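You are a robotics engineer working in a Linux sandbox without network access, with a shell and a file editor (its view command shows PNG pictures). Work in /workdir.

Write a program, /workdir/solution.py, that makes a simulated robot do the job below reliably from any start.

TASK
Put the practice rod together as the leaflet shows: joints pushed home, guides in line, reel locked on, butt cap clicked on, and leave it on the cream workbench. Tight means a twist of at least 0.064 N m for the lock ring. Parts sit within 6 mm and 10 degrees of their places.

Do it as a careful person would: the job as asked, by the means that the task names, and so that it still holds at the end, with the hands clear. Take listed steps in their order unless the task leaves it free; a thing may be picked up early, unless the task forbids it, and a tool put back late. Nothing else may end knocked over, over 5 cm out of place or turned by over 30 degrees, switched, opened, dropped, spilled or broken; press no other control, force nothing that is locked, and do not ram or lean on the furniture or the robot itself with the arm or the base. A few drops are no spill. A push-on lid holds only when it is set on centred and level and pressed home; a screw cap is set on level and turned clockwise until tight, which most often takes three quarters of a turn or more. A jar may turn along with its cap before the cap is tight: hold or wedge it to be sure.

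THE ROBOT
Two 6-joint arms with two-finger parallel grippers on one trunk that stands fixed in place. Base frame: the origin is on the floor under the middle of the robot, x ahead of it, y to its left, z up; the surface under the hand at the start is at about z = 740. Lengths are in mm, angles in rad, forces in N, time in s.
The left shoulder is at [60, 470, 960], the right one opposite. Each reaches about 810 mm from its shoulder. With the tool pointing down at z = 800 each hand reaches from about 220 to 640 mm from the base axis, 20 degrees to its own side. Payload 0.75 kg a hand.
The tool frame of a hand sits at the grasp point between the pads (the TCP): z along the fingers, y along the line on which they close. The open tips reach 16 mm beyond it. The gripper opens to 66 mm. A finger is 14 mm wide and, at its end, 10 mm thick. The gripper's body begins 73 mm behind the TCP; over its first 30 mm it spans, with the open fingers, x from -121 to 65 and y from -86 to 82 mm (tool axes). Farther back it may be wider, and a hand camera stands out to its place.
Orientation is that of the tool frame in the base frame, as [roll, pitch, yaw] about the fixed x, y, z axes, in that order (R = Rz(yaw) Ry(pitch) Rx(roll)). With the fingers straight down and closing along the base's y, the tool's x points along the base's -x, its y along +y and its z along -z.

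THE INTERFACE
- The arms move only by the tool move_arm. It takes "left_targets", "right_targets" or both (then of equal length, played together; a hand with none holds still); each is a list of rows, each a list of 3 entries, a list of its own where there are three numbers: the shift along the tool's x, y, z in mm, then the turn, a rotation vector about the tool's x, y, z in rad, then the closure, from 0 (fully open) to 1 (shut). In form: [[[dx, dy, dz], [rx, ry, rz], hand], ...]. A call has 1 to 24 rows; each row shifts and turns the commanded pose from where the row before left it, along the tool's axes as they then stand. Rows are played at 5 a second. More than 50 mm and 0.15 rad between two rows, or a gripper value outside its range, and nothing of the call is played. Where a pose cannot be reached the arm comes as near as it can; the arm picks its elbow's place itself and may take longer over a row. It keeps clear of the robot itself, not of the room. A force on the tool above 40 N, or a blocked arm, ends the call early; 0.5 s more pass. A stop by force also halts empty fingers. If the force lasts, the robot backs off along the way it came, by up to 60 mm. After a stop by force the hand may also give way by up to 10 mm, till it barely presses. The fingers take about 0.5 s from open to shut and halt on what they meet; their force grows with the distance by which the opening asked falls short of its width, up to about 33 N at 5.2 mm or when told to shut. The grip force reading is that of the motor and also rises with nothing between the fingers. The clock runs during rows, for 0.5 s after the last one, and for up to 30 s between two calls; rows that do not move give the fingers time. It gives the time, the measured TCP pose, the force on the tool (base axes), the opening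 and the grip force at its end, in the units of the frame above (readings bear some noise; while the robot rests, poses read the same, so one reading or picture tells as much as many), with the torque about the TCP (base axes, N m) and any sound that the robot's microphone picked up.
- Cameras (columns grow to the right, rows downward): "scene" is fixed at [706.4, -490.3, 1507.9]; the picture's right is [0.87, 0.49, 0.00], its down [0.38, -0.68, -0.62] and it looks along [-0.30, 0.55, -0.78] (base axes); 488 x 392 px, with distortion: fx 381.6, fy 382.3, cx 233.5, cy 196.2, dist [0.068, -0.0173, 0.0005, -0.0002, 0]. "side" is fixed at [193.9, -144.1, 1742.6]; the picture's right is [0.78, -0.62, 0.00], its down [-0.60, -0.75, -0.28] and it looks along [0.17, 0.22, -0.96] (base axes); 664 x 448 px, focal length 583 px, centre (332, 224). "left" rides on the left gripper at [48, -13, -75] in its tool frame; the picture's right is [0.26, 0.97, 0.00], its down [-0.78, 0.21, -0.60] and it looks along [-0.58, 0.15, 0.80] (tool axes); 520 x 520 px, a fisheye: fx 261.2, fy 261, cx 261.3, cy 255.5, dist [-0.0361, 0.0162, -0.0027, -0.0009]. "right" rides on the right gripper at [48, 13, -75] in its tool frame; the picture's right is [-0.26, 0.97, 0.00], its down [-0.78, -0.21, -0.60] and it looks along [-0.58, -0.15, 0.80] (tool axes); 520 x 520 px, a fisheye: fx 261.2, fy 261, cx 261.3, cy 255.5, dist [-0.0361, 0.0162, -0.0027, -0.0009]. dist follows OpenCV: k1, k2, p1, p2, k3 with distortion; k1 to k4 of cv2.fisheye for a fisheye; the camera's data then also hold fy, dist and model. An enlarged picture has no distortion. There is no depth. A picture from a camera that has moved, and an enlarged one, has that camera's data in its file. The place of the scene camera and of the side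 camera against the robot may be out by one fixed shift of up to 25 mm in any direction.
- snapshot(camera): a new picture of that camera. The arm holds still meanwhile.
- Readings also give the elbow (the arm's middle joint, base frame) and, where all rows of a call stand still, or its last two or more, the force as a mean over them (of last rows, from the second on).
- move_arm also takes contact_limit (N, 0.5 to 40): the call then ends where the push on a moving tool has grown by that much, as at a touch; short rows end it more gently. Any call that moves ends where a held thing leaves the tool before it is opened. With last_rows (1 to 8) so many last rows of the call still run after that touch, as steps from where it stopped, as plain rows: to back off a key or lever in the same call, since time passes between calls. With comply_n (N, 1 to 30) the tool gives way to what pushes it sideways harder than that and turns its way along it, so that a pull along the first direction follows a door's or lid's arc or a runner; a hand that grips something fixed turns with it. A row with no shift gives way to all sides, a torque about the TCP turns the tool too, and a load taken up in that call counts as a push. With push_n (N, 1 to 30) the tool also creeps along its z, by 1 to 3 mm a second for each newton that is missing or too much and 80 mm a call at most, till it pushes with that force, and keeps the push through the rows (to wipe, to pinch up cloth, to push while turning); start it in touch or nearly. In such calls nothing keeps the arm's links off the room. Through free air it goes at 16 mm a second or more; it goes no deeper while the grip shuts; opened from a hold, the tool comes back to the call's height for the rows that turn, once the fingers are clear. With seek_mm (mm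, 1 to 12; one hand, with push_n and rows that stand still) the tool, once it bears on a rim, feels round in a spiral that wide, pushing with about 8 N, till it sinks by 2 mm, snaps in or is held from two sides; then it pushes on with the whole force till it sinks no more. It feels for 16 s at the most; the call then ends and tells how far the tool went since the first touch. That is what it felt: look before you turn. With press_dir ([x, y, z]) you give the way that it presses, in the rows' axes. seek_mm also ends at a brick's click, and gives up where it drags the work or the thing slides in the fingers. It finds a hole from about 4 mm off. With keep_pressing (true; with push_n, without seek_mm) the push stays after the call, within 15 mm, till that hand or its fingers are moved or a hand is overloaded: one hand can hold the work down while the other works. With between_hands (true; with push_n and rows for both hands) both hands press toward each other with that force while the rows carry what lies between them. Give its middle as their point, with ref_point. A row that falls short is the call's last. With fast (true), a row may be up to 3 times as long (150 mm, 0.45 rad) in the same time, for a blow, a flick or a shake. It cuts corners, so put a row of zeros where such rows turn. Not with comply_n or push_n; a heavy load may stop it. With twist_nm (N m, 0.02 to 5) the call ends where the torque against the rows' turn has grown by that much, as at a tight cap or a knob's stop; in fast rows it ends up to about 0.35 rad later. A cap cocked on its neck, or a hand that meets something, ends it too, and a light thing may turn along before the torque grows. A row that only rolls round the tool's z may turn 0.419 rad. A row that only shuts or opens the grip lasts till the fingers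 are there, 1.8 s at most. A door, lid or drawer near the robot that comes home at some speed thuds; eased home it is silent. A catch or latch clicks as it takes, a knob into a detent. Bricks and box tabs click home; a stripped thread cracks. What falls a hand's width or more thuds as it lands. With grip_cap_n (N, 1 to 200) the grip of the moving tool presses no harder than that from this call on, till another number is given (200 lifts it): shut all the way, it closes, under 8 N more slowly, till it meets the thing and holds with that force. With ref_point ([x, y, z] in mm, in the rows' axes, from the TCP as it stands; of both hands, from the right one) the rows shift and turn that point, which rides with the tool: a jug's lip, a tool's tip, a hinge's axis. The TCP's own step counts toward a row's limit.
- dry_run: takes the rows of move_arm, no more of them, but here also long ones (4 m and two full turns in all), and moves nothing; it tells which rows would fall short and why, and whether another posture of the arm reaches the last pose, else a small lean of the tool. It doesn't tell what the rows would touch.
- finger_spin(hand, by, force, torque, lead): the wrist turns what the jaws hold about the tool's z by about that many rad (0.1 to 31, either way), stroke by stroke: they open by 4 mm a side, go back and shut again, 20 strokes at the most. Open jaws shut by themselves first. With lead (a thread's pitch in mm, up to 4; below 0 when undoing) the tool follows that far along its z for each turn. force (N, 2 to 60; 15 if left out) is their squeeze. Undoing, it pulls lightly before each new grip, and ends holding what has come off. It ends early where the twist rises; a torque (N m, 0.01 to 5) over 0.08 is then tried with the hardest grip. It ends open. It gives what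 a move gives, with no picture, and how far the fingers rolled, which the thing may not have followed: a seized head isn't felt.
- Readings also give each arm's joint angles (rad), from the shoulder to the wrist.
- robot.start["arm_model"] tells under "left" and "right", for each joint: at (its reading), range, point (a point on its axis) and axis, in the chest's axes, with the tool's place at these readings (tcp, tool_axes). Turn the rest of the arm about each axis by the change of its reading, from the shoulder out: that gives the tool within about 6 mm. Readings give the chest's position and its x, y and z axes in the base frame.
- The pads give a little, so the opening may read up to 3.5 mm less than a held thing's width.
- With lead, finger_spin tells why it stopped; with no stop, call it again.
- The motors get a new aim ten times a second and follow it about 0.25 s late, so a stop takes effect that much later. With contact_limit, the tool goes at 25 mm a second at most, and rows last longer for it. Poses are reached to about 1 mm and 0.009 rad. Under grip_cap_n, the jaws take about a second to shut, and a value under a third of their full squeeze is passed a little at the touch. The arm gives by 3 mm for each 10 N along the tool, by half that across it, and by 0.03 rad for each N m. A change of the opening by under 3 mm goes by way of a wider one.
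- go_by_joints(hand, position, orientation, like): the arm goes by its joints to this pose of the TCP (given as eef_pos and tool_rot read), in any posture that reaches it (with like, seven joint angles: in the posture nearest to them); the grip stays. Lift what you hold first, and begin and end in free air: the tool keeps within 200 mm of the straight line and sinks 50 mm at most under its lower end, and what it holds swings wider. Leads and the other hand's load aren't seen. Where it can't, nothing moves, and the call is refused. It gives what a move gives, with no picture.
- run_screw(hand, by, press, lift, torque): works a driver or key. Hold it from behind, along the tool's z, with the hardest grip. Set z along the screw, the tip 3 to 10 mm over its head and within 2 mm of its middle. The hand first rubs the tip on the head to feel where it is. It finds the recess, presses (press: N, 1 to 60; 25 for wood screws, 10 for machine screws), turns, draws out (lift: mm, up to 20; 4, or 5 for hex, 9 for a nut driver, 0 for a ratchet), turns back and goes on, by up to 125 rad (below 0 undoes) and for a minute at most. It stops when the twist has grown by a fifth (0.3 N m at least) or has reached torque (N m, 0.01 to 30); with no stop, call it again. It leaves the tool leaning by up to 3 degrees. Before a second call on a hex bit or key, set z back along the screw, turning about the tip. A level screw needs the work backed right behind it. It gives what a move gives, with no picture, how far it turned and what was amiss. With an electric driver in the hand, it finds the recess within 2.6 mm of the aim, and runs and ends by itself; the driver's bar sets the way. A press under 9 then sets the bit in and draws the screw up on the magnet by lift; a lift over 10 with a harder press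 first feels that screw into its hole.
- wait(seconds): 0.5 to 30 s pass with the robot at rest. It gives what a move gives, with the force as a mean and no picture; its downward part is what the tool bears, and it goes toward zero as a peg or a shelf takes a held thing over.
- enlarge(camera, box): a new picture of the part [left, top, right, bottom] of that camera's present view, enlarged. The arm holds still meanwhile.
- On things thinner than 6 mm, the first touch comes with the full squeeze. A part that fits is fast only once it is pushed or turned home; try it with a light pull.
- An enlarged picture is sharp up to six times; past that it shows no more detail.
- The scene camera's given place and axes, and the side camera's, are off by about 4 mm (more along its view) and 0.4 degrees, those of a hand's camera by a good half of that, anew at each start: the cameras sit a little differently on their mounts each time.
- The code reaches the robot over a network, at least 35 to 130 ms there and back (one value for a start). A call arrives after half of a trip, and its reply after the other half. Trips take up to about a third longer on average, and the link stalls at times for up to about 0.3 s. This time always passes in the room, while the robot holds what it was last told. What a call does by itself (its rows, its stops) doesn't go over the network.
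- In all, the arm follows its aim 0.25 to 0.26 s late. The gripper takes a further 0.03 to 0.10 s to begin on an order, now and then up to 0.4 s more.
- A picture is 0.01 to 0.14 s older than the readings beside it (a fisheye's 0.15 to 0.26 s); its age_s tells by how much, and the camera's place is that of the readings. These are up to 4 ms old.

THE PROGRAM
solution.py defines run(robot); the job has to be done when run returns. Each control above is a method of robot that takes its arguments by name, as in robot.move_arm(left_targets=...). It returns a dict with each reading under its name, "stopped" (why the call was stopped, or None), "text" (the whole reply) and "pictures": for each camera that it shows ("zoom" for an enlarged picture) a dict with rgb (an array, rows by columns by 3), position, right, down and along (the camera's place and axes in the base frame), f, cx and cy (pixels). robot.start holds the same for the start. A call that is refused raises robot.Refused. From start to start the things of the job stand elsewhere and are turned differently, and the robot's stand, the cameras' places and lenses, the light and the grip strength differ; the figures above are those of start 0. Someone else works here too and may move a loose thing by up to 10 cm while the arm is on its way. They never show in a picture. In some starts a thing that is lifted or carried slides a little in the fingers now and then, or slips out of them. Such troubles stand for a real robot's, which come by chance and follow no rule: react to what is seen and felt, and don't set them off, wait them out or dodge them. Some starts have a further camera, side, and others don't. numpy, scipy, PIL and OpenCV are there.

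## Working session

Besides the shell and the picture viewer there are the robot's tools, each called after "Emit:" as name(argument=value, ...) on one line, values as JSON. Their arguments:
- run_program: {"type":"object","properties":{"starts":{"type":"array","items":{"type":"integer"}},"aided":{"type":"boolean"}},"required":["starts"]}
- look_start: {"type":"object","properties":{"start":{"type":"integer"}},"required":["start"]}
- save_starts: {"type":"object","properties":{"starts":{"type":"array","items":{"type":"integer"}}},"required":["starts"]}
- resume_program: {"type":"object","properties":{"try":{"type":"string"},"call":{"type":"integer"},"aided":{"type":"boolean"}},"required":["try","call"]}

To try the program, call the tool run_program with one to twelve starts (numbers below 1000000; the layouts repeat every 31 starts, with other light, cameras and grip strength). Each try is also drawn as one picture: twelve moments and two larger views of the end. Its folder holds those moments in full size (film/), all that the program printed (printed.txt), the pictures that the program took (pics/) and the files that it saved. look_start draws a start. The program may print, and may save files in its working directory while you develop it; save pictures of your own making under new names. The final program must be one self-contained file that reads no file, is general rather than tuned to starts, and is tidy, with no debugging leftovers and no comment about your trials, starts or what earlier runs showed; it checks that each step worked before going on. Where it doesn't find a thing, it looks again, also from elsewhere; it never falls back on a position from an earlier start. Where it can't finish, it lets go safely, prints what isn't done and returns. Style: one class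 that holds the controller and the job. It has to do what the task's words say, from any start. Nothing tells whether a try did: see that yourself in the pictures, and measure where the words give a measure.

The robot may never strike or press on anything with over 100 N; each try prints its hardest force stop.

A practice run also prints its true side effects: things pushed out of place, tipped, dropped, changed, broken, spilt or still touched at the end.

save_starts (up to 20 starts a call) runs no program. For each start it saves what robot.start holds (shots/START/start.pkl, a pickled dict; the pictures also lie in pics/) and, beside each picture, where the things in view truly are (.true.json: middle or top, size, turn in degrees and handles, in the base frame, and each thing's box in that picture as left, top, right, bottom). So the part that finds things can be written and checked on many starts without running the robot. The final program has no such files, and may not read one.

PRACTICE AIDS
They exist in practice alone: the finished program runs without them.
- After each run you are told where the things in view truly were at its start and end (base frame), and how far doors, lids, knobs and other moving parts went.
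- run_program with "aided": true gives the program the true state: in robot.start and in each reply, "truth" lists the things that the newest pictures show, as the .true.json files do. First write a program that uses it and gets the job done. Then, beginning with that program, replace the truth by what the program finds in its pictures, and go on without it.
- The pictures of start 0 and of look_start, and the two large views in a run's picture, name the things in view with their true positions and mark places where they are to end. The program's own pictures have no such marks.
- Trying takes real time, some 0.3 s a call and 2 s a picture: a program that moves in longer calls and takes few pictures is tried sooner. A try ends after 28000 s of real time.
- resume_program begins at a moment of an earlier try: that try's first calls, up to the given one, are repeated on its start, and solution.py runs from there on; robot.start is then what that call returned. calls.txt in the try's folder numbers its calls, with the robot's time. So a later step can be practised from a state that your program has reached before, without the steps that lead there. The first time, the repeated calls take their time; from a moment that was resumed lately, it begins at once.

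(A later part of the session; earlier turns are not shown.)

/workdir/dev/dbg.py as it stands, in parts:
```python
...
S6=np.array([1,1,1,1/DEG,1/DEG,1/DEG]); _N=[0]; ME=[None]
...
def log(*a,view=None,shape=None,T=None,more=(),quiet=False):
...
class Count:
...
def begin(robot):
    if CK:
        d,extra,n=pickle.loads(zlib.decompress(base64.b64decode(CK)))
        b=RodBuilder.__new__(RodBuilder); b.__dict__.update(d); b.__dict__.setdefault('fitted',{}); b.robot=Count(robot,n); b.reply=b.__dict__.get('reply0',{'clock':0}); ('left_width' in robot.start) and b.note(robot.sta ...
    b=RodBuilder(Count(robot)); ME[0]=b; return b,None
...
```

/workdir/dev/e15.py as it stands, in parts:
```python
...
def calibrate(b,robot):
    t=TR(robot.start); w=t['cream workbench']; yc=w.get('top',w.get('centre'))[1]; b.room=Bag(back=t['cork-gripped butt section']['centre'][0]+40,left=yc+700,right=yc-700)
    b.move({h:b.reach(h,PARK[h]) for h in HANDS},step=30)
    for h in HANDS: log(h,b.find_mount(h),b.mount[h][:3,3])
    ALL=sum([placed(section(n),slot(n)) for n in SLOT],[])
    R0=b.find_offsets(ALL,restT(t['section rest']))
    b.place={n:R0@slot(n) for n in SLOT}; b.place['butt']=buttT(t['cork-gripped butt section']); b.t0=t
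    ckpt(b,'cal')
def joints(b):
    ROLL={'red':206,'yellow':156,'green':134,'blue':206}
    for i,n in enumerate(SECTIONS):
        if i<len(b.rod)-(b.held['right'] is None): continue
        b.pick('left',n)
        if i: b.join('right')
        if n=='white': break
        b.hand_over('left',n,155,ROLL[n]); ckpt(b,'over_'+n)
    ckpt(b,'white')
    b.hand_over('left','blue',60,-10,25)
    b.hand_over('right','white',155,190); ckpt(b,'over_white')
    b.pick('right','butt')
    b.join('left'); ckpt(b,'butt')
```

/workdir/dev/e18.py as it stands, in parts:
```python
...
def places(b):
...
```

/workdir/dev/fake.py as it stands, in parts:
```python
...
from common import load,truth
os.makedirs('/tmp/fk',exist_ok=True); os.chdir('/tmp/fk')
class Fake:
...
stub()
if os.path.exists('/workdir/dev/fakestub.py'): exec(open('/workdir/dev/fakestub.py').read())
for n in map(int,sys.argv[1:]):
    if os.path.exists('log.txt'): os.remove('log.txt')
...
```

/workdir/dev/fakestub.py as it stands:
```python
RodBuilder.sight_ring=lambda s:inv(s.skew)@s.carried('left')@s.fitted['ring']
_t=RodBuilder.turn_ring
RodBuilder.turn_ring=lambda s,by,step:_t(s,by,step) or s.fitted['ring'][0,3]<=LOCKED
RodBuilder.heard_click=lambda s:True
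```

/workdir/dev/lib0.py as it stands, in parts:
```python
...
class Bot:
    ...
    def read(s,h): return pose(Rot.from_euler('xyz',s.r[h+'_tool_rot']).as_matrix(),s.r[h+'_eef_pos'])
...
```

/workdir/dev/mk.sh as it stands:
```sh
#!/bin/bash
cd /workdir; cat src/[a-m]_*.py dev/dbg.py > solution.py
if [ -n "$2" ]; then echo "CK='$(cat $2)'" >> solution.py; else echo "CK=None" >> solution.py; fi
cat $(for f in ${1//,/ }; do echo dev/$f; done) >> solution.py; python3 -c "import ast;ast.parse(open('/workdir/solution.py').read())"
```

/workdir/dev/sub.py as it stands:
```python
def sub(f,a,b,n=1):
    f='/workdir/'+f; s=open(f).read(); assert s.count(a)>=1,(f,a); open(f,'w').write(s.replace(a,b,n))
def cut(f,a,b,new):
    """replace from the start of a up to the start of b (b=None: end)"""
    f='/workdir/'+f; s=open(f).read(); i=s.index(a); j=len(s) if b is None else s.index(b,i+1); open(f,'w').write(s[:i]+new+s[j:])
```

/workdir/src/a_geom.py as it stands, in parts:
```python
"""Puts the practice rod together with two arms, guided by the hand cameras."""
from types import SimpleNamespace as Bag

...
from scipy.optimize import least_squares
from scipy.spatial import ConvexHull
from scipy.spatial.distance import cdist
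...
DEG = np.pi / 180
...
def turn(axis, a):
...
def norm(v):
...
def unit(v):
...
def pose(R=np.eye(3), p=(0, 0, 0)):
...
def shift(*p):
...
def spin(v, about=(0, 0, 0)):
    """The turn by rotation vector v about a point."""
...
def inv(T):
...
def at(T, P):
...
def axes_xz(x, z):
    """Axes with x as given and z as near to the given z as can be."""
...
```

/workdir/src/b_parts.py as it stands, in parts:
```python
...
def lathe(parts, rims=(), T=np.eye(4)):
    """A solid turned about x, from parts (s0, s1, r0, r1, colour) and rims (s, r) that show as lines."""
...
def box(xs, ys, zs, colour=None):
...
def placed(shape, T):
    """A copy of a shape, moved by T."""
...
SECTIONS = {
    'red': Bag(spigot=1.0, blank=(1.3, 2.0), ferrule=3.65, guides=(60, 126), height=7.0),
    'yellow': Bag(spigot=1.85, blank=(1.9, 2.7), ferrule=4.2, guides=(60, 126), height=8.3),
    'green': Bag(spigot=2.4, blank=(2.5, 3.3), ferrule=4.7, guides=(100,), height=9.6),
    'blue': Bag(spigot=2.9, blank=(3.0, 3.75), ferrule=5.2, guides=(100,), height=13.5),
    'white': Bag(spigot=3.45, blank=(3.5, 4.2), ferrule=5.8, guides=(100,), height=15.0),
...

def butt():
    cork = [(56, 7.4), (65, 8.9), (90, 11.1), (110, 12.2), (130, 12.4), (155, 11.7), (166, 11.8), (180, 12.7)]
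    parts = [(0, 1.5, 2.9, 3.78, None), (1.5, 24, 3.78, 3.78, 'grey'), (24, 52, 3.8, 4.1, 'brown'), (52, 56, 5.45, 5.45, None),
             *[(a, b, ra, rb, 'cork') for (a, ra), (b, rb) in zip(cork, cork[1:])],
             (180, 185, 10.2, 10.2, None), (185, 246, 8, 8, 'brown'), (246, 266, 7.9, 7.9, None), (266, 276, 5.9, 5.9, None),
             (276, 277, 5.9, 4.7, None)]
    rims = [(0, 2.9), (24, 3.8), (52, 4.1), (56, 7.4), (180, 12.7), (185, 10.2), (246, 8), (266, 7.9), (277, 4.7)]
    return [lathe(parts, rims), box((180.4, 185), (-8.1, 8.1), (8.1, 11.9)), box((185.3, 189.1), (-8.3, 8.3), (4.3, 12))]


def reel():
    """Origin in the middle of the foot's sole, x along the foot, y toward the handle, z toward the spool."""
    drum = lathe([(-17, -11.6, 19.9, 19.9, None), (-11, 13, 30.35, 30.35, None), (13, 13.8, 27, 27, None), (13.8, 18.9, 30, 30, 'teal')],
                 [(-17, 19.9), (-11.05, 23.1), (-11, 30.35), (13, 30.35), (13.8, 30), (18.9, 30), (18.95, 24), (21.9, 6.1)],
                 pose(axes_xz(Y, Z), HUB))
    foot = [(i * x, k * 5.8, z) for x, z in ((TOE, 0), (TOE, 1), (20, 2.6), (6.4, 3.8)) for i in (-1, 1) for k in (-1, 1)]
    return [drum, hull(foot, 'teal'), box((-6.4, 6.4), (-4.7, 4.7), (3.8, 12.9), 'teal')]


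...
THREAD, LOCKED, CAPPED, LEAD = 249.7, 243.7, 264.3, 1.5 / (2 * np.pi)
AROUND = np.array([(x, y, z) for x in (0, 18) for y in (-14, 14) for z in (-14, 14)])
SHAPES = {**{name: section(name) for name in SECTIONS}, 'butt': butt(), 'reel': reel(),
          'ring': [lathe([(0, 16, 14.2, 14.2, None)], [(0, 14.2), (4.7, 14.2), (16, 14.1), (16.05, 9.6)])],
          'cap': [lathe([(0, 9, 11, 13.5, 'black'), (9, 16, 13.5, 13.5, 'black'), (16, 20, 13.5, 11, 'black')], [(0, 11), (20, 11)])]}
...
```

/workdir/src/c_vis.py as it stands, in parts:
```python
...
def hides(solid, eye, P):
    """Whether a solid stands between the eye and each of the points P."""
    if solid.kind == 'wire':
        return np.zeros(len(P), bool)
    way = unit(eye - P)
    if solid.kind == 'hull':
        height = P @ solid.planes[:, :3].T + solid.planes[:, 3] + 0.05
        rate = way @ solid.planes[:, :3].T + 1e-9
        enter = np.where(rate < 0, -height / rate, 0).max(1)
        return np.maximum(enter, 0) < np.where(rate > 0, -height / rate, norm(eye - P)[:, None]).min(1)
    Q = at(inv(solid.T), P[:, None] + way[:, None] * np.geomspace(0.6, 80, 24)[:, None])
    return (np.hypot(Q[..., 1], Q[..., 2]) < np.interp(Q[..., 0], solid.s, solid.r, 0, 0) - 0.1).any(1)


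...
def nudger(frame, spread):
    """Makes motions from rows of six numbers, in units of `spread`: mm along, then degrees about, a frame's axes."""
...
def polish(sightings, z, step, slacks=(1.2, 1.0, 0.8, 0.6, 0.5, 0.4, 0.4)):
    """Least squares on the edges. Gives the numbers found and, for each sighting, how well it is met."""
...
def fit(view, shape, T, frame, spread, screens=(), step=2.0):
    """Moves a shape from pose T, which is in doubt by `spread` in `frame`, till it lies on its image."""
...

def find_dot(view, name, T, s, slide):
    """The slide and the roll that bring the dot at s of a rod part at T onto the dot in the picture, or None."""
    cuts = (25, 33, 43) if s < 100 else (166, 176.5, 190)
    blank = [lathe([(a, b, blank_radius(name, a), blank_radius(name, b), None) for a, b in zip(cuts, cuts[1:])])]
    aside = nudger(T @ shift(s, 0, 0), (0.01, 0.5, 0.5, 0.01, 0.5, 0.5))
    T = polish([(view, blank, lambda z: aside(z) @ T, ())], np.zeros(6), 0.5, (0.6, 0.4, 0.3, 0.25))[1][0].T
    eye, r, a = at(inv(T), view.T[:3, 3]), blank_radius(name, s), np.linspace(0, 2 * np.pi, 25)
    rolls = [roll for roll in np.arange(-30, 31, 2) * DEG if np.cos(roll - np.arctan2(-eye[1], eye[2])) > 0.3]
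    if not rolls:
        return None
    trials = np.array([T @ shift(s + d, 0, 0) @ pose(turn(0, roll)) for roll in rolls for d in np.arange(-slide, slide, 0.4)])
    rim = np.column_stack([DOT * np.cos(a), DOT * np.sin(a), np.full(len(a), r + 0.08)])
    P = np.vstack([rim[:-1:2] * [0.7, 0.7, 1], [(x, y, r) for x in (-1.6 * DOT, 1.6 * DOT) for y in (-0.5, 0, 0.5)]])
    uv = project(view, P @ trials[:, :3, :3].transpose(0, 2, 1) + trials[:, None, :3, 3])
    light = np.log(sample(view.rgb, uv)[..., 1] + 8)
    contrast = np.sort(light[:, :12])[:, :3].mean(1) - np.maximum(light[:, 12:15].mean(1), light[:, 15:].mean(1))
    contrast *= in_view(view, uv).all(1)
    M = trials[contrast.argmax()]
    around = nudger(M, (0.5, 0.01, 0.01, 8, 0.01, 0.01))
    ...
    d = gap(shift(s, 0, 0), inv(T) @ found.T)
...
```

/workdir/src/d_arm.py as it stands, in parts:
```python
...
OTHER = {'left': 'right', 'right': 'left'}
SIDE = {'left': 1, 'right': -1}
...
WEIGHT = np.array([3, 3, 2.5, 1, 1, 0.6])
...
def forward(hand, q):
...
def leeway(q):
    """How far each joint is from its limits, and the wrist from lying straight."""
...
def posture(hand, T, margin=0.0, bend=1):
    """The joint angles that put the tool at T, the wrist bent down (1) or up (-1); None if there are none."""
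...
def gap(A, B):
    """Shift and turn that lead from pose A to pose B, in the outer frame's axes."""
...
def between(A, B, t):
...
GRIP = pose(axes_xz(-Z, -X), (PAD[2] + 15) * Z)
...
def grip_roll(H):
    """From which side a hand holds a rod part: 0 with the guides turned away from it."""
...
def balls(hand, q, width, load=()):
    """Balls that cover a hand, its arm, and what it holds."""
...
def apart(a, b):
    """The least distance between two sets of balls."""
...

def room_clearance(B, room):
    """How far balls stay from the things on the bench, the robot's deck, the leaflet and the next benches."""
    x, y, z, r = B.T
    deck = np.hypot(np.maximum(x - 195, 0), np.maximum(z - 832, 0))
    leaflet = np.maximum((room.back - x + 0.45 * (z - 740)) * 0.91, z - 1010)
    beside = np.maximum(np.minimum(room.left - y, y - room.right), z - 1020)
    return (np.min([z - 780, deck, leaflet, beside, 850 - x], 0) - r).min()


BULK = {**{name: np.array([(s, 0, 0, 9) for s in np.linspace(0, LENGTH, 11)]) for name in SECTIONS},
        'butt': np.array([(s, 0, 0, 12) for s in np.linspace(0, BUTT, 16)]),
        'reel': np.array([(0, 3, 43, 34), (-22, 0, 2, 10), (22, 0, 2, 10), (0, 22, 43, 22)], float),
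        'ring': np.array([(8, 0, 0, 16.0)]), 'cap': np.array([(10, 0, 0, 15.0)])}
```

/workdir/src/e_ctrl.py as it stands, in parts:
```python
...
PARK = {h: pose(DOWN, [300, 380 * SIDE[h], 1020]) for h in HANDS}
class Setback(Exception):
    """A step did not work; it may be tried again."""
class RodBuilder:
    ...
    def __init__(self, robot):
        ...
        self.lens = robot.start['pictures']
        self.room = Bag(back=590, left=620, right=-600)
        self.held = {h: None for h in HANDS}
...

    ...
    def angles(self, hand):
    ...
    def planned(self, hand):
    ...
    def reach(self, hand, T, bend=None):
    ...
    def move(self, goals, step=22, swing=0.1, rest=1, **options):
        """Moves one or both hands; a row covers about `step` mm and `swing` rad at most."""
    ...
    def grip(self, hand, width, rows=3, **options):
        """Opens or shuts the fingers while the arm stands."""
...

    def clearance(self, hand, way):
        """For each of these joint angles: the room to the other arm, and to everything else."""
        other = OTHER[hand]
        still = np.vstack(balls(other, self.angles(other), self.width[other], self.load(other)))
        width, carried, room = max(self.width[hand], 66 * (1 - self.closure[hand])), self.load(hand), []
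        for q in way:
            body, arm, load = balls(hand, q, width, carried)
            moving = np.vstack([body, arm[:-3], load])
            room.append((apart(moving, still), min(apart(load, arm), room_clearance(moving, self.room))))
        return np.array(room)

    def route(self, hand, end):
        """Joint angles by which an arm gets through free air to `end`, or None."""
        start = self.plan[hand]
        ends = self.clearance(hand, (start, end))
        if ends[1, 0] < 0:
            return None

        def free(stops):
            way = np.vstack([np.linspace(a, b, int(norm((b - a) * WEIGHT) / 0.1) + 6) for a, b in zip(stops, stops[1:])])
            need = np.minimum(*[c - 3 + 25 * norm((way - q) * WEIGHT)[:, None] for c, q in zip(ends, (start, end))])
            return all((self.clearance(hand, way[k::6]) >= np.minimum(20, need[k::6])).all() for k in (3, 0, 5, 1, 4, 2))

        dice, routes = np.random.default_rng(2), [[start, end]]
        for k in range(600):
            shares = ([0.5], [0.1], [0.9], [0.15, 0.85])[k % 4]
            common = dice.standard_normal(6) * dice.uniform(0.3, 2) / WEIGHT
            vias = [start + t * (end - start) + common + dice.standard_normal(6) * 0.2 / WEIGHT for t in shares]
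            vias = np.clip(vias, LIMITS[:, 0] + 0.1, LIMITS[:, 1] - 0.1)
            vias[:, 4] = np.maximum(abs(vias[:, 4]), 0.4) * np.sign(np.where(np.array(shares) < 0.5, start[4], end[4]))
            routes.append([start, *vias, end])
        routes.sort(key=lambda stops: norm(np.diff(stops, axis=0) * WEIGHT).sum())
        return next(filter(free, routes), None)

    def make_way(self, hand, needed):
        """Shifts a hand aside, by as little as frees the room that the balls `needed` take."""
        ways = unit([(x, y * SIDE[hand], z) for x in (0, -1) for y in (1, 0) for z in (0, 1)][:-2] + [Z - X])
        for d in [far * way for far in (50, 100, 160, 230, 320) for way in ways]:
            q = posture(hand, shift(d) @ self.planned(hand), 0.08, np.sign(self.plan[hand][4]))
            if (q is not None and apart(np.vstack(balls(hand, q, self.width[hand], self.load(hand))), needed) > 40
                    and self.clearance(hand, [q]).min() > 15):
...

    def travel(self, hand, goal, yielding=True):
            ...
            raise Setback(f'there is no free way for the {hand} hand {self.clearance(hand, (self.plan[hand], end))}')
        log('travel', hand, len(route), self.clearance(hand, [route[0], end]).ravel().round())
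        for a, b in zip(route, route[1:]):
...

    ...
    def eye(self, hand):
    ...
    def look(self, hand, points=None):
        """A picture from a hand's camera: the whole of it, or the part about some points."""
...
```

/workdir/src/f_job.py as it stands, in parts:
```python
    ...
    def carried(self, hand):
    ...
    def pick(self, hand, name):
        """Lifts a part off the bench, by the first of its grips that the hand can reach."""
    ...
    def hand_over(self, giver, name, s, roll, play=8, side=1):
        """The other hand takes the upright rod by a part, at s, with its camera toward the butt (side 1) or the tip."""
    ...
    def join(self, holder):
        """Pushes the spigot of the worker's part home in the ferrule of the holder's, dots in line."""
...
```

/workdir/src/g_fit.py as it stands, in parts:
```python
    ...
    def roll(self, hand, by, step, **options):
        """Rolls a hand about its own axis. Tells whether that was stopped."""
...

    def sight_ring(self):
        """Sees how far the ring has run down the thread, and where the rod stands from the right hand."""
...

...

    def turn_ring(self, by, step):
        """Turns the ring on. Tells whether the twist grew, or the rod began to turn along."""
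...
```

```bash
cd /workdir/dev; python3 - <<'E'
from sub import *
cut('src/b_parts.py','def butt():','def reel():','''def butt():
    cork = [(56, 7.4), (65, 8.9), (90, 11.1), (110, 12.2), (130, 12.4), (155, 11.7), (166, 11.8), (180, 12.7)]
    front = lathe([(0, 1.5, 2.9, 3.78, None), (1.5, 24, 3.78, 3.78, 'grey'), (24, 52, 3.8, 4.1, 'brown'), (52, 56, 5.45, 5.45, None),
                   *[(a, b, ra, rb, 'cork') for (a, ra), (b, rb) in zip(cork, cork[1:])], (180, 185, 10.2, 10.2, None)],
                  [(0, 2.9), (24, 3.8), (52, 4.1), (56, 7.4), (180, 12.7), (185, 10.2)])
    seat = lathe([(185, 246, 8, 8, 'brown'), (246, 266, 7.9, 7.9, None), (266, 276, 5.9, 5.9, None), (276, 277, 5.9, 4.7, None)],
                 [(246, 8), (266, 7.9), (277, 4.7)])
    return [seat, front, box((180.4, 185), (-8.1, 8.1), (8.1, 11.9)), box((185.3, 189.1), (-8.3, 8.3), (4.3, 12))]


''')
sub('src/c_vis.py','np.geomspace(0.6, 80, 24)','np.geomspace(0.6, 130, 30)')
cut('src/d_arm.py','def room_clearance','BULK =','''def room_clearance(B, room):
    """How far balls stay from the bench's things, the robot's deck and mast, the leaflet, the shelf and the next benches."""
    x, y, z, r = B.T
    deck = np.hypot(np.maximum(x - 195, 0), np.maximum(z - 832, 0))
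    mast = np.maximum(x - 120, 1400 - z)
    leaflet = np.maximum((room.back - x + 0.45 * (z - 740)) * 0.91, z - 1010)
    shelf = np.maximum(room.edge + 335 - x, 1660 - z)
    beside = np.maximum(np.minimum(room.left - y, y - room.right), z - 1020)
    return (np.min([z - 780, deck, mast, leaflet, shelf, beside, room.edge + 640 - x], 0) - r).min()


''')
sub('src/e_ctrl.py','Bag(back=590, left=620, right=-600)','Bag(edge=200, back=540, left=620, right=-560)')
sub('dev/e15.py','b.room=Bag(back',"b.room=Bag(edge=w['top'][0]-340,back")
sub('dev/dbg.py',"b.robot=Count(robot,n);","b.robot=Count(robot,n); b.room.edge=b.t0['cream workbench']['top'][0]-340 if hasattr(b,'t0') and not hasattr(b.room,'edge') else b.room.edge;")
cut('src/g_fit.py','    def sight_ring(self)','    def turn_ring','''    def sight_ring(self, doubt=1):
        """Sees how far the ring has run down the thread, and where the rod stands from the right hand."""
        T, ring, seat = inv(self.skew) @ self.carried('left'), self.fitted['ring'], SHAPES['butt'][:1]
        frame, screens = T @ ring, self.screens()
        view = self.look('right', at(frame, np.vstack([AROUND, 35 * X, -20 * X])))
        spread = np.array([2.5, 2.5, 2.5, 0.01, 1.5, 1.5]) * doubt
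        seen = first_good(fit(view, seat + placed(SHAPES['ring'], ring), T, frame, spread * wider, screens, 1.2) for wider in (1, 2, 4))
        if seen.edges < 0.6:
            log('   ring?', seen.edges, view=view, shape=seat + placed(SHAPES['ring'], ring), T=seen.T)
            raise Setback('the ring is not seen on the rod')
        moved, slid = nudger(seen.T @ ring, (1, 1, 1, 0.01, 0.5, 0.5)), nudger(np.eye(4), (1.5, 0, 0, 0, 0, 0))
        z, found = polish([(view, seat, lambda z: moved(z[:, :6]) @ seen.T, screens + [(seen.T @ ring, SHAPES['ring'])]),
                           (view, SHAPES['ring'], lambda z: moved(z[:, :6]) @ seen.T @ ring @ slid(z[:, [6] * 6]),
                            screens + [(seen.T, seat)])], np.zeros(7), 1.2)
        self.skew = self.carried('left') @ inv(found[0].T)
        self.fitted['ring'] = shift(np.clip(ring[0, 3] + 1.5 * z[6], LOCKED - 0.5, THREAD + 1), 0, 0)
        log('   ring', ring[0, 3], ring[0, 3] + 1.5 * z[6], seen.edges, found[0].edges, found[1].edges, view=view, shape=seat, T=found[0].T, more=[(SHAPES['ring'], found[1].T)])
        return found[1].T

    def face_ring(self, distance=0, doubt=1):
        """Brings the right wrist in line with the ring on the rod."""
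        for attempt in range(5):
            ring, tool = self.sight_ring(1 if attempt else doubt), self.tool('right')
            goal = pose(axes_xz(ring[:3, 0], -tool[:3, 0]), at(ring, distance * X)) @ inv(GRIP)
            off = gap(tool, goal)
            log('   off', off * S6)
            if norm(off[:3]) > 2 or norm(off[3:]) > 4 * DEG:
                self.move({'right': between(tool, goal, 0.85) @ inv(tool) @ self.planned('right')}, step=5, swing=0.05)
            if norm(off[:3]) < 4 and norm(off[3:]) < 6 * DEG:
                return
        raise Setback('the right hand does not come in line with the ring')

    def regrip_ring(self):
        """Rolls the open fingers back, and takes the ring anew."""
        self.face_ring()
        self.roll('right', -2.5 - self.plan['right'][5], 0.4)
        self.face_ring()
        self.grip('right', 0, 4)

''')
sub('src/c_vis.py','def find_dot','''def first_good(fits, enough=0.78):
    """The first of some fits whose edges are met well enough, else the best of them."""
    tried = []
    for found in fits:
        tried.append(found)
        if found.edges > enough:
            break
    return max(tried, key=lambda found: found.edges)


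def find_dot''')
E
cd ..; dev/mk.sh e15.py,e18.py,e22.py; cd dev; for s in 3 4 5 8 11 22 23 25 28 30; do python3 fake.py $s 2>&1 | tail -1 & done; wait; nproc
```

```text
FileNotFoundError: [Errno 2] No such file or directory: 'log.txt'
FileNotFoundError: [Errno 2] No such file or directory: 'log.txt'
FileNotFoundError: [Errno 2] No such file or directory: 'log.txt'
FileNotFoundError: [Errno 2] No such file or directory: 'log.txt'
FileNotFoundError: [Errno 2] No such file or directory: 'log.txt'
FileNotFoundError: [Errno 2] No such file or directory: 'log.txt'
22 Setback('there is no free way for the right hand [[83.9  48.72]\n [66.81 47.59]]') sim 368 calls 164 cpu 21 stages ['1.76', '1.62', '1.59', '1.61', '2.80', '2.16', '2.90', '2.20', '0.92', '0.64', '0.63', '0.77', '2.07', '1.63', '1.95', '2.05', '0.56', '0.58', '0.57', '0.57', '2.00', '3.25', '2.06', '2.00', '1.05', '1.00', '0.95', '1.14', '3.70', '3.51', '2.56', '3.27', '2.53', '2.40', '2.46', '2.22', '5.21', '5.42', '5.49', '5.29', '7.38', '1.60', '6.60'] yield 19
5 Setback('there is no free way for the left hand [[ 33.23 117.89]\n [ 28.33 165.51]]') sim 434 calls 192 cpu 22 stages ['1.76', '1.62', '1.59', '1.61', '2.80', '2.16', '2.90', '2.20', '0.92', '0.64', '0.63', '0.77', '2.07', '1.63', '1.95', '2.05', '0.56', '0.58', '0.57', '0.57', '2.00', '3.25', '2.06', '2.00', '1.05', '1.00', '0.95', '1.14', '3.70', '3.51', '2.56', '3.27', '2.53', '2.40', '2.46', '2.22', '5.21', '5.42', '5.49', '5.29', '7.38', '1.60', '6.60', '7.04', '1.81'] yield 20
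TypeError: <lambda>() takes 1 positional argument but 2 were given
TypeError: <lambda>() takes 1 positional argument but 2 were given
2
```

```bash
cd /workdir/dev; python3 - <<'E'
from sub import *
sub('dev/fake.py',"os.makedirs('/tmp/fk',exist_ok=True); os.chdir('/tmp/fk')","D='/tmp/fk%s'%sys.argv[1]; os.makedirs(D,exist_ok=True); os.chdir(D)")
sub('dev/fakestub.py','sight_ring=lambda s:','sight_ring=lambda s,d=1:')
sub('src/a_geom.py','from types import','from functools import lru_cache\nfrom types import')
sub('src/a_geom.py','from scipy.spatial import C','from scipy.sparse.csgraph import dijkstra\nfrom scipy.spatial import C')
cut('src/e_ctrl.py','    def clearance(','    def make_way','''    def clearance(self, hand, way):
        """For each of these joint angles: the room to the other arm, and to everything else.

        A long rod that is held by a thin section also lacks room where it leans far.
        """
        other, part = OTHER[hand], self.held[hand]
        still = np.vstack(balls(other, self.angles(other), self.width[other], self.load(other)))
        width, carried, room = max(self.width[hand], 66 * (1 - self.closure[hand])), self.load(hand), []
        frail = part and part.name in self.rod and part.name != 'butt' and len(self.rod) > 2
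        for q in way:
            body, arm, load = balls(hand, q, width, carried)
            moving = np.vstack([body, arm[:-3], load])
            upright = 200 * (unit(load[0] - load[10])[2] - 0.7) if frail else 1e3
            room.append((apart(moving, still), min(apart(load, arm), room_clearance(moving, self.room), upright)))
        return np.array(room)

    def route(self, hand, end):
        """Joint angles by which an arm gets through free air to `end`, or None."""
        start = self.plan[hand]
        ends = self.clearance(hand, (start, end))
        if ends[1, 0] < 0:
            return None
        stops, dice = [start, end], np.random.default_rng(2)

        def roomy(way):
            need = np.minimum(*[c - 3 + 25 * norm((way - q) * WEIGHT)[:, None] for c, q in zip(ends, (start, end))])
            return (self.clearance(hand, way) >= np.minimum(20, need)).all()

        @lru_cache(None)
        def free(i, k):
            way = np.linspace(stops[i], stops[k], int(norm((stops[k] - stops[i]) * WEIGHT) / 0.08) + 6)
            return all(roomy(way[first::6]) for first in (3, 1, 4, 2, 0, 5))

        if free(0, 1):
            return stops
        for _ in range(6000):
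            q = start + dice.random() * (end - start) + dice.standard_normal(6) * dice.uniform(0.2, 1.6) / WEIGHT
            if len(stops) < 150 and leeway(q).min() > 0.1 and roomy(q[None]):
                stops.append(q)
        bends = np.sign(stops)[:, 4]
        cost = cdist(stops * WEIGHT, stops * WEIGHT) + 0.5 + 3 * (bends != bends[:, None])
        for _ in range(2000):
            onward, chain = dijkstra(cost, indices=1, return_predecessors=True)[1], [0]
            if onward[0] < 0:
                break
            while chain[-1] != 1:
                chain.append(onward[chain[-1]])
            blocked = next((leg for leg in zip(chain, chain[1:]) if not free(*sorted(leg))), None)
            if blocked is None:
                return [stops[i] for i in chain]
            cost[blocked] = cost[blocked[::-1]] = 0

''')
E
cd ..; dev/mk.sh e15.py,e18.py,e22.py; cd dev; (python3 fake.py 3 4 5 8 11 2>&1 | cut -c1-300 & python3 fake.py 22 23 25 28 30 2>&1 | cut -c1-300; wait)
```

```text
CRASH Setback('there is no free way for the right hand [[289.14  53.17]\n [241.67  40.25]]')
3 Setback('there is no free way for the right hand [[289.14  53.17]\n [241.67  40.25]]') sim 344 calls 157 cpu 19 stages ['1.81', '2.55', '0.80', '1.82', '0.56', '3.29', '1.02', '3.77', '2.44', '5.44'] yield 4
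CRASH Setback('there is no free way for the right hand [[83.9  48.72]\n [66.81 47.59]]')
4 Setback('there is no free way for the right hand [[83.9  48.72]\n [66.81 47.59]]') sim 347 calls 154 cpu 19 stages ['1.91', '2.87', '0.99', '2.06', '0.56', '2.13', '0.91', '3.60', '2.43', '5.42'] yield 4
5 ok sim 710 calls 321 cpu 24 stages ['1.61', '2.20', '0.63', '2.05', '0.57', '2.00', '1.14', '2.56', '2.46', '5.49', '7.38', '1.60', '1.67', '5.30', '2.16', '3.78'] yield 6
8 ok sim 707 calls 319 cpu 22 stages ['1.62', '2.16', '0.64', '1.95', '0.57', '2.06', '0.95', '3.27', '2.22', '5.29', '7.04', '1.66', '1.65', '5.73', '1.68', '3.71'] yield 9
CRASH Setback('there is no free way for the right hand [[132.33  48.72]\n [ 99.56  49.53]]')
11 Setback('there is no free way for the right hand [[132.33  48.72]\n [ 99.56  49.53]]') sim 345 calls 159 cpu 19 stages ['1.59', '2.16', '0.64', '1.95', '0.57', '1.98', '1.14', '2.57', '2.45', '5.47'] yield 6
CRASH Setback('there is no free way for the right hand [[83.9  48.72]\n [66.81 47.59]]')
22 Setback('there is no free way for the right hand [[83.9  48.72]\n [66.81 47.59]]') sim 359 calls 163 cpu 19 stages ['1.59', '2.90', '0.77', '1.63', '0.58', '3.25', '1.00', '3.51', '2.53', '5.42'] yield 8
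CRASH Setback('there is no free way for the right hand [[289.14  53.17]\n [241.67  40.25]]')
23 Setback('there is no free way for the right hand [[289.14  53.17]\n [241.67  40.25]]') sim 347 calls 157 cpu 20 stages ['1.72', '2.56', '0.77', '1.57', '0.46', '3.44', '0.94', '3.91', '2.44', '5.44'] yield 3
CRASH Setback('there is no free way for the right hand [[205.65  53.17]\n [203.82  47.59]]')
25 Setback('there is no free way for the right hand [[205.65  53.17]\n [203.82  47.59]]') sim 344 calls 160 cpu 22 stages ['1.70', '2.82', '0.76', '1.55', '0.64', '3.10', '1.00', '3.90', '2.41', '5.43'] yield 8
28 ok sim 716 calls 317 cpu 25 stages ['1.76', '2.80', '0.92', '2.07', '0.56', '2.00', '1.05', '3.70', '2.40', '5.21', '6.60', '1.81', '1.53', '6.00', '1.90', '4.10'] yield 7
30 ok sim 710 calls 316 cpu 25 stages ['1.75', '2.82', '1.02', '2.20', '0.61', '1.91', '1.13', '3.63', '2.25', '5.29', '7.11', '1.63', '1.79', '6.06', '1.21', '3.24'] yield 6
```

```bash
cd /workdir/dev; grep -E "stage|travel" /tmp/fk22/log.txt | tail -32 | cut -c1-190;  grep -E "stage" /tmp/fk3/log.txt | tail -4 | cut -c1-190
```

```text
 341.2  travel left 2 [38. 30. 85. 30.]
 342.4  travel left 2 [ 85.  30. 243.  30.]
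 344.4  travel right 4 [243.  54. 227.  49.]
 356.2  travel left 3 [227.  30.  29.  82.]
 377.0  travel right 3 [ 48. 134. 138.  29.]
 394.8  stage 7.11 [ 0.34  0.33  2.82  0.67 -0.17 -0.11 -0.04] [-1.24  0.46  1.04 -1.72 -1.31  1.71] [0.64 0.84 1.28 2.13 1.4  0.74]
 394.8  travel left 3 [123.  49. 185.  58.]
 405.8  travel right 3 [185.  48.  24.  38.]
 426.8  stage 1.63 [ 0.23  0.13  1.05 -0.28 -0.15 -0.18 -0.05] [0.63 0.74 1.35 2.09 1.47 1.01] [-0.48  0.66  1.19  1.81 -1.45 -1.38]
 426.8  travel right 2 [ 41. 113.  46.  76.]
 428.2  travel left 4 [ 47. 116.  28. 167.]
 449.0  travel left 2 [36. 76. 41. 85.]
 451.0  travel right 5 [ 46. 114.  59.  41.]
 473.8  stage 1.79 [ 0.54  0.24  0.65 -0.06 -0.32 -0.14  0.08] [-0.55  0.76  0.79  1.89 -1.53 -1.64] [0.77 0.62 1.96 2.47 1.41 1.46]
 473.8  travel left 2 [ 53.  85.  31. 112.]
 475.4  travel right 3 [31. 36. 23. 64.]
 498.6  travel left 2 [  8. 112. 160. 112.]
 500.6  travel right 2 [159.  90.  64.  35.]
 515.0  stage 6.06 [ 1.2   0.58 -0.09 -0.73  0.46  2.03 -0.62] [-0.81  0.34  2.12 -0.48 -0.97 -1.07] [ 0.51  0.69  1.8   2.23  1.36 -0.69]
 515.0  travel right 2 [ 53.  42. 146.  42.]
 516.6  travel left 3 [146. 112.  56.  78.]
 527.4  travel right 2 [56. 42. 28. 72.]
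 633.8  travel right 3 [ 32.  89. 114.  36.]
 648.4  stage 1.21 [ 1.2   0.58 -0.09 -0.73  0.46  2.03 -0.62] [-0.81  0.34  2.12 -0.48 -0.97 -1.07] [ 0.51  0.69  1.8   2.23  1.36 -0.69]
 648.4  travel left 2 [110.  78. 110.  78.]
 649.6  travel right 2 [110.  45.  31.  72.]
 665.8  stage 3.24 [-1.44 -0.01  0.32  0.03  0.55 -0.43  0.03] [-0.81  0.37  1.98  0.96 -0.86 -0.63] [0.59 0.89 0.96 1.51 1.83 1.37]
 665.8  travel left 3 [29. 77. 68. 39.]
 673.2  travel right 2 [ 63.  74.  30. 117.]
 686.6  travel left 2 [ 37. 108.  84. 100.]
 687.8  travel right 3 [84. 39. 58. 37.]
 706.4  travel right 2 [342.  31. 403.  82.]
 261.0  stage 1.14 [ 0.69  0.56  0.12  0.58 -0.06 -0.93  0.1 ] [-0.64  0.57  1.83 -2.5   1.35 -0.33] [ 0.67  0.53  1.72 -1.13 -0.76  0.69]
 293.2  stage 2.57 [-0.72  0.69  1.59 -0.15 -0.76 -1.19 -0.21] [ 0.7   0.53  1.19 -1.63 -1.21  1.43] [-0.53  0.9   1.32 -1.67  1.88 -1.09]
 315.4  stage 2.45 [-0.35  0.01  1.44 -0.31  0.19  1.71 -0.21] [-0.66  0.85  1.52 -2.14  1.6  -0.74] [ 1.36  0.48  0.97  1.92 -1.43 -1.79]
 340.0  stage 5.47 [ 0.02  0.34  0.64 -0.25 -0.25  0.76 -0.12] [ 0.61  0.6   0.9  -1.8  -1.31  1.74] [-0.5   0.59  1.78  1.52 -1.09 -0.88]
```

```bash
cd /workdir/dev; python3 - <<'E'
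from sub import *
sub('src/e_ctrl.py','''        for _ in range(6000):
            q = start + dice.random() * (end - start) + dice.standard_normal(6) * dice.uniform(0.2, 1.6) / WEIGHT
            if len(stops) < 150 and leeway(q).min() > 0.1 and roomy(q[None]):
                stops.append(q)
''','''        for k in range(6000):
            q = start + dice.random() * (end - start) + dice.standard_normal(6) * dice.uniform(0.2, 1.6) / WEIGHT
            if k % 2:
                T = between(forward(hand, start), forward(hand, end), dice.random())
                T = shift(dice.normal(0, 110, 3)) @ spin(dice.normal(0, (0.15, 0.15, 1.2)), T[:3, 3]) @ T
                q = posture(hand, T, 0, np.sign(q[4]))
            if q is not None and leeway(q).min() > 0.1 and roomy(q[None]):
                stops.append(q)
                if len(stops) > 200:
                    break
''')
E
cd ..; dev/mk.sh e15.py,e18.py,e22.py; cd dev; (python3 fake.py 3 4 5 8 11 2>&1 | cut -c1-300 & python3 fake.py 22 23 25 28 30 2>&1 | cut -c1-300; wait)
```

```text
3 ok sim 706 calls 318 cpu 25 stages ['1.81', '2.55', '0.80', '1.82', '0.56', '3.29', '1.02', '3.77', '2.44', '5.44', '7.03', '1.52', '2.14', '4.74', '1.58', '3.49'] yield 8
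CRASH Setback('there is no free way for the right hand [[83.9  48.72]\n [66.81 47.59]]')
4 Setback('there is no free way for the right hand [[83.9  48.72]\n [66.81 47.59]]') sim 347 calls 154 cpu 21 stages ['1.91', '2.87', '0.99', '2.06', '0.56', '2.13', '0.91', '3.60', '2.43', '5.42'] yield 4
5 ok sim 706 calls 317 cpu 20 stages ['1.61', '2.20', '0.63', '2.05', '0.57', '2.00', '1.14', '2.56', '2.46', '5.49', '7.38', '1.60', '1.67', '5.30', '2.16', '3.78'] yield 5
8 ok sim 706 calls 317 cpu 22 stages ['1.62', '2.16', '0.64', '1.95', '0.57', '2.06', '0.95', '3.27', '2.22', '5.29', '7.04', '1.66', '1.65', '5.73', '1.68', '3.71'] yield 8
11 ok sim 710 calls 326 cpu 29 stages ['1.59', '2.16', '0.64', '1.95', '0.57', '1.98', '1.14', '2.57', '2.45', '5.47', '7.05', '1.66', '1.73', '4.31', '1.17', '3.30'] yield 9
CRASH Setback('there is no free way for the right hand [[83.9  48.72]\n [66.81 47.59]]')
22 Setback('there is no free way for the right hand [[83.9  48.72]\n [66.81 47.59]]') sim 360 calls 163 cpu 23 stages ['1.59', '2.90', '0.77', '1.63', '0.58', '3.25', '1.00', '3.51', '2.53', '5.42'] yield 8
23 ok sim 716 calls 321 cpu 27 stages ['1.72', '2.56', '0.77', '1.57', '0.46', '3.44', '0.94', '3.91', '2.44', '5.44', '7.15', '1.65', '1.86', '4.94', '1.66', '3.45'] yield 7
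CRASH Setback('there is no free way for the right hand [[205.65  53.17]\n [203.82  47.59]]')
25 Setback('there is no free way for the right hand [[205.65  53.17]\n [203.82  47.59]]') sim 344 calls 160 cpu 23 stages ['1.70', '2.82', '0.76', '1.55', '0.64', '3.10', '1.00', '3.90', '2.41', '5.43'] yield 8
28 ok sim 714 calls 320 cpu 26 stages ['1.76', '2.80', '0.92', '2.07', '0.56', '2.00', '1.05', '3.70', '2.40', '5.21', '6.60', '1.81', '1.53', '6.00', '1.90', '4.10'] yield 7
30 ok sim 712 calls 316 cpu 22 stages ['1.75', '2.82', '1.02', '2.20', '0.61', '1.91', '1.13', '3.63', '2.25', '5.29', '7.11', '1.63', '1.79', '6.06', '1.21', '3.24'] yield 5
```

```bash
cd /workdir/dev; cat > t28.py <<'E'
import sys,copy
_a=sys.argv[1:]; sys.argv=['x','t28'+_a[0]]
exec(open('/workdir/dev/fake.py').read().split('for n in map')[0])
n=int(_a[0]); f=Fake(n); b,k=begin(f); calibrate(b,f); places(b)
ROLL={'red':206,'yellow':156,'green':134,'blue':206}
for i,nm in enumerate(SECTIONS):
    b.pick('left',nm)
    if i: b.join('right')
    if nm=='white': break
    b.hand_over('left',nm,155,ROLL[nm])
print('g',grip_roll(b.held['left'].H)/DEG,b.plan['left'])
for roll in range(-160,181,30):
    c=copy.deepcopy(b,{id(b.robot):Count(copy.deepcopy(f))}); ME[0]=c; os.remove('log.txt'); t0=c.robot.r.t
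    try:
        c.hand_over('left','blue',60,roll,10); c.hand_over('right','white',155,190); c.pick('right','butt'); c.join('left'); c.hand_over('right','butt',135,-45,15); r='ok'
    except Setback as e: r=str(e)[:30]
    print(roll,r,'%.0f'%(c.robot.r.t-t0),*[(l.split()[2],[x.split()[3] for x in l.replace('[',' ').split(']')[1:3]]) for l in open('log.txt') if ' stage ' in l],flush=True)
E
python3 t28.py 22 > /tmp/a & python3 t28.py 25 > /tmp/b; wait; cat /tmp/a /tmp/b | tr -d "'"
```

```text
g 89.99999999999991 [-0.59  0.75  1.25 -1.62  1.82 -1.29]
-160 there is no free way for the r 14 (2.00, [-1.72, -1.79]) (5.11, [1.85, -1.7])
-130 there is no free way for the l 24 (1.63, [-1.8, -1.8]) (14.66, [1.72, -1.67])
g 89.99999999999986 [-0.56  0.74  1.37 -1.77  1.8  -1.22]
-160 there is no free way for the r 14 (1.95, [-1.89, -1.69]) (5.09, [1.8, -1.53])
-130 there is no free way for the l 26 (1.55, [-1.75, -1.67]) (9.10, [1.94, -1.86])Traceback (most recent call last):
  File "/workdir/dev/t28.py", line 17, in <module>
    print(roll,r,'%.0f'%(c.robot.r.t-t0),*[(l.split()[2],[x.split()[3] for x in l.replace('[',' ').split(']')[1:3]]) for l in open('log.txt') if ' stage ' in l],flush=True)
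                                                          ~~~~~~~~~^^^
IndexError: list index out of range
Traceback (most recent call last):
  File "/workdir/dev/t28.py", line 17, in <module>
    print(roll,r,'%.0f'%(c.robot.r.t-t0),*[(l.split()[2],[x.split()[3] for x in l.replace('[',' ').split(']')[1:3]]) for l in open('log.txt') if ' stage ' in l],flush=True)
                                                          ~~~~~~~~~^^^
IndexError: list index out of range
```

```bash
cd /workdir/dev; python3 - <<'E'
from sub import *
sub('dev/t28.py',"[x.split()[3] for x in l.replace('[',' ').split(']')[1:3]]","[(x.split()+['-']*4)[3] for x in l.replace('[',' ').split(']')[1:3]]")
sub('dev/t28.py',"range(-160,181,30)","range(int(_a[1]),181,50)")
E
python3 t28.py 22 -100 > /tmp/a & python3 t28.py 25 -75 > /tmp/b; wait; cat /tmp/a /tmp/b | tr -d "'"
```

```text
g 89.99999999999991 [-0.59  0.75  1.25 -1.62  1.82 -1.29]
-100 there is no room for both hand 13 (1.81, [-1.83, -1.57]) (1000000.04, [1.93, -])
-50 ok 129 (2.45, [-1.78, 1.89]) (6.04, [-1.63, 2.04]) (7.08, [-1.76, 2.04]) (1.63, [2.09, 1.9])
0 ok 130 (3.23, [-2.49, 1.8]) (4.99, [-1.54, 1.8]) (6.97, [-1.85, 2.12]) (1.74, [2.11, 1.79])
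50 there is no free way for the l 1 (5.58, [2.36, 1.88])
100 there is no free way for the l 1 (6.18, [2.17, 1.8])
150 there is no free way for the l 4 (10.92, [1.86, 2.29])
g 89.99999999999986 [-0.56  0.74  1.37 -1.77  1.8  -1.22]
-75 ok 134 (2.77, [-1.85, 2.05]) (10.56, [-1.47, 2.17]) (8.85, [-1.67, 1.97]) (2.44, [1.92, 1.61])
-25 ok 126 (2.32, [-1.89, 1.47]) (5.13, [-1.89, 1.5]) (6.66, [-1.78, 1.98]) (1.53, [1.92, 1.69])
25 ok 132 (3.07, [-2.25, 1.8]) (3.24, [2.18, 1.75]) (6.96, [-1.89, 2.14]) (1.63, [2., 1.8])
75 there is no free way for the l 1 (5.84, [2.07, 1.83])
125 there is no free way for the l 3 (7.44, [1.99, 1.97])
175 ok 122 (59.08, [-1.2, -1.68]) (4.75, [1.73, -1.61]) (4.29, [-1.77, 2.11]) (1.58, [2.03, 1.76])
```

```bash
cd /workdir/dev; python3 - <<'E'
from sub import *
cut('src/e_ctrl.py','    def make_way','        log(\'travel\'','''    def park(self, hand):
        """Takes a hand out of the way: an empty one to its own side, and a full one there without turning it."""
        bend = np.sign(self.plan[hand][4])
        for T in (PARK[hand], *[pose(turn(2, a * SIDE[hand]) @ self.planned(hand)[:3, :3], (x, 340 * SIDE[hand], z))
                                for a in (0, 0.6, 1.2) for x, z in ((330, 1020), (420, 1020), (420, 1150))])[bool(self.held[hand]):]:
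            q = posture(hand, T, 0.08, bend if self.held[hand] else 1)
            if q is not None and self.clearance(hand, [q]).min() > 15:
                return self.travel(hand, q, False)

    def make_way(self, hand, needed):
        """Shifts a hand aside, by as little as frees the room that the balls `needed` take."""
        ways = unit([(x, y * SIDE[hand], z) for x in (0, -1) for y in (1, 0) for z in (0, 1)][:-2] + [Z - X])
        if apart(np.vstack(balls(hand, self.plan[hand], self.width[hand], self.load(hand))), needed) > 30:
            return
        for d in [far * way for far in (50, 100, 160, 230, 320) for way in ways]:
            q = posture(hand, shift(d) @ self.planned(hand), 0.08, np.sign(self.plan[hand][4]))
            if (q is not None and apart(np.vstack(balls(hand, q, self.width[hand], self.load(hand))), needed) > 40
                    and self.clearance(hand, [q]).min() > 15):
                return self.travel(hand, q, False)
        self.park(hand)

    def travel(self, hand, goal, yielding=True):
        """Takes a hand through free air to a pose or to joint angles; the other arm makes way if it has to."""
        end = goal if goal.ndim == 1 else self.reach(hand, goal)
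        if yielding:
            self.make_way(OTHER[hand], np.vstack(balls(hand, end, 66, self.load(hand))))
        route = self.route(hand, end)
        if route is None and yielding:
            log('making way (park) for', hand)
            self.park(OTHER[hand])
            route = self.route(hand, end)
        if route is None:
            raise Setback(f'there is no free way for the {hand} hand {self.clearance(hand, (self.plan[hand], end))}')
''')
sub('dev/t28.py',"range(int(_a[1]),181,50)","(-190,-175,-160,-145)")
E
cd ..; dev/mk.sh e15.py,e18.py,e22.py; cd dev;python3 t28.py 22 -100 > /tmp/a & python3 t28.py 25 -75 > /tmp/b; wait; cat /tmp/a /tmp/b | tr -d "'"
```

```text
g 89.99999999999991 [-0.59  0.75  1.25 -1.62  1.82 -1.29]
-190 there is no room for both hand 0 (68.43, [-1.37, -1.97])
-175 ok 115 (3.50, [-1.8, -1.73]) (5.04, [1.77, -1.73]) (4.30, [-1.8, 2.04]) (1.76, [1.99, 1.76])
-160 ok 124 (2.00, [-1.72, -1.79]) (5.11, [1.85, -1.7]) (4.16, [-1.85, 1.99]) (1.72, [1.97, 1.78])
-145 ok 122 (1.61, [-1.71, -1.64]) (5.60, [1.81, -1.77]) (4.23, [-1.71, 1.93]) (1.48, [1.95, 1.76])
g 89.99999999999986 [-0.56  0.74  1.37 -1.77  1.8  -1.22]
-190 there is no room for both hand 0 (68.29, [-1.37, -1.97])
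-175 ok 115 (2.73, [-1.74, -1.74]) (4.91, [1.83, -1.7]) (4.16, [-1.76, 2.04]) (1.63, [2.09, 1.9])
-160 ok 119 (1.95, [-1.89, -1.69]) (5.09, [1.8, -1.53]) (4.36, [-1.77, 2.19]) (1.64, [2.08, 1.78])
-145 ok 122 (1.34, [-1.71, -1.58]) (5.55, [1.81, -1.77]) (4.12, [-1.8, 2.]) (1.64, [1.94, 1.65])
```

```bash
cd /workdir; sed -i "s/b.hand_over('left','blue',60,-10,25)/b.hand_over('left','blue',60,197)/" dev/e15.py; dev/mk.sh e15.py,e18.py,e22.py; (cd dev; python3 fake.py 3 4 5 8 11 2>&1 | cut -c1-60 & python3 fake.py 22 23 25 28 30 2>&1 | cut -c1-60; wait); dev/mk.sh e15.py,e18.py,e22.py runs/032_start8/ck_ringup_426.b64
```

```text
CRASH Setback('there is no free way for the right hand [[246
3 Setback('there is no free way for the right hand [[246.25 
4 ok sim 698 calls 310 cpu 26 stages ['1.91', '2.87', '0.99'
CRASH Setback('there is no free way for the right hand [[230
5 Setback('there is no free way for the right hand [[230.06 
8 ok sim 694 calls 316 cpu 29 stages ['1.62', '2.16', '0.64'
CRASH Setback('there is no free way for the right hand [[230
11 Setback('there is no free way for the right hand [[230.06
22 ok sim 705 calls 321 cpu 29 stages ['1.59', '2.90', '0.77
CRASH Setback('there is no free way for the right hand [[246
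23 Setback('there is no free way for the right hand [[246.25
CRASH Setback('there is no free way for the right hand [[246
25 Setback('there is no free way for the right hand [[246.25
CRASH Setback('there is no free way for the right hand [[246
28 Setback('there is no free way for the right hand [[246.25
30 ok sim 698 calls 314 cpu 37 stages ['1.75', '2.82', '1.02
```

Emit:
resume_program(try="032_start8", call=426, aided=true)

```text
start 8: the program ran to its end; ended at 662 s after 4 calls; force stops 0; side effects: practice third is still touched; practice fourth is still touched; practice butt is still touched; practice ring is still touched; picture: runs/036_start8/film.png
truly, at the start (base frame, mm): cream workbench top [575.0, -70.0, 740.0], turned -90.0 degrees; red-banded rod section middle [475.0, 183.0, 764.0], turned -87.0 degrees; yellow-banded rod section middle [414.0, 180.0, 764.0], turned 89.0 degrees; green-banded rod section middle [542.0, 181.0, 765.0], turned -90.0 degrees; blue-banded rod section middle [444.0, 180.0, 758.0], turned 1.0 degrees; white-banded rod section middle [520.0, 181.0, 766.0], turned 92.0 degrees; cork-gripped butt section middle [592.0, -268.0, 766.0], turned -88.0 degrees; small fly reel middle [571.0, -34.0, 758.0], turned 155.0 degrees; lock ring middle [425.0, -175.0, 748.0], turned -107.0 degrees; butt cap middle [386.0, -334.0, 750.0], turned 74.0 degrees; section rest middle [478.0, 181.0, 754.0], turned -89.0 degrees; blue small fly reel spool middle [564.0, -37.0, 775.0], turned to 0.0 degrees (shut 0.0, open 360.0); grip rest middle [592.0, -258.0, 752.0], turned -88.0 degrees; leaflet middle [744.0, -24.0, 873.0], turned -93.0 degrees
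truly, at the end (base frame, mm): cream workbench top [575.0, -70.0, 740.0], turned -90.0 degrees; red-banded rod section middle [-279.0, -460.0, 842.0], turned -55.0 degrees; yellow-banded rod section middle [-133.0, -358.0, 841.0], turned -55.0 degrees; green-banded rod section middle [12.0, -257.0, 841.0], turned -55.0 degrees; blue-banded rod section middle [157.0, -158.0, 841.0], turned -55.0 degrees; white-banded rod section middle [301.0, -57.0, 840.0], turned -55.0 degrees; cork-gripped butt section middle [500.0, 35.0, 997.0], turned -170.0 degrees; small fly reel middle [647.0, -89.0, 786.0], turned -4.0 degrees; lock ring middle [427.0, -173.0, 844.0], turned -107.0 degrees; butt cap middle [386.0, -334.0, 750.0], turned 74.0 degrees; grip rest middle [591.0, -259.0, 752.0], turned -87.0 degrees; blue small fly reel spool middle [635.0, -82.0, 797.0], turned to -3.4 degrees (shut 0.0, open 360.0); section rest middle [476.0, 181.0, 754.0], turned -90.0 degrees; leaflet middle [745.0, -24.0, 873.0], turned -93.0 degrees
truly, parts that move: blue small fly reel spool turns from 0 (shut) to 360 (open) degrees: 0 at the start, 0 to 0 on the way, 0 at the end; blue small fly reel spool turns from 0 (shut) to 360 (open) degrees: -0 at the start, -0 to -0 on the way, -0 at the end; blue small fly reel spool turns from 0 (shut) to 360 (open) degrees: -0 at the start, -0 to -0 on the way, -0 at the end; blue small fly reel spool turns from 0 (shut) to 360 (open) degrees: -0 at the start, -0 to -0 on the way, -0 at the end; blue small fly reel spool turns from 0 (shut) to 360 (open) degrees: 1.7 at the start, 1.7 to 1.7 on the way, 1.7 at the end; blue small fly reel spool turns from 0 (shut) to 360 (open) degrees: 1.6 at the start, 1.6 to 1.6 on the way, 1.6 at the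 end; blue small fly reel spool turns from 0 (shut) to 360 (open) degrees: 1.6 at the start, 1.6 to 1.6 on the way, 1.6 at the end; blue small fly reel spool turns from 0 (shut) to 360 (open) degrees: 1.9 at the start, 1.9 to 1.9 on the way, 1.9 at the end
CRASH Setback('the butt part is not where it was')
```

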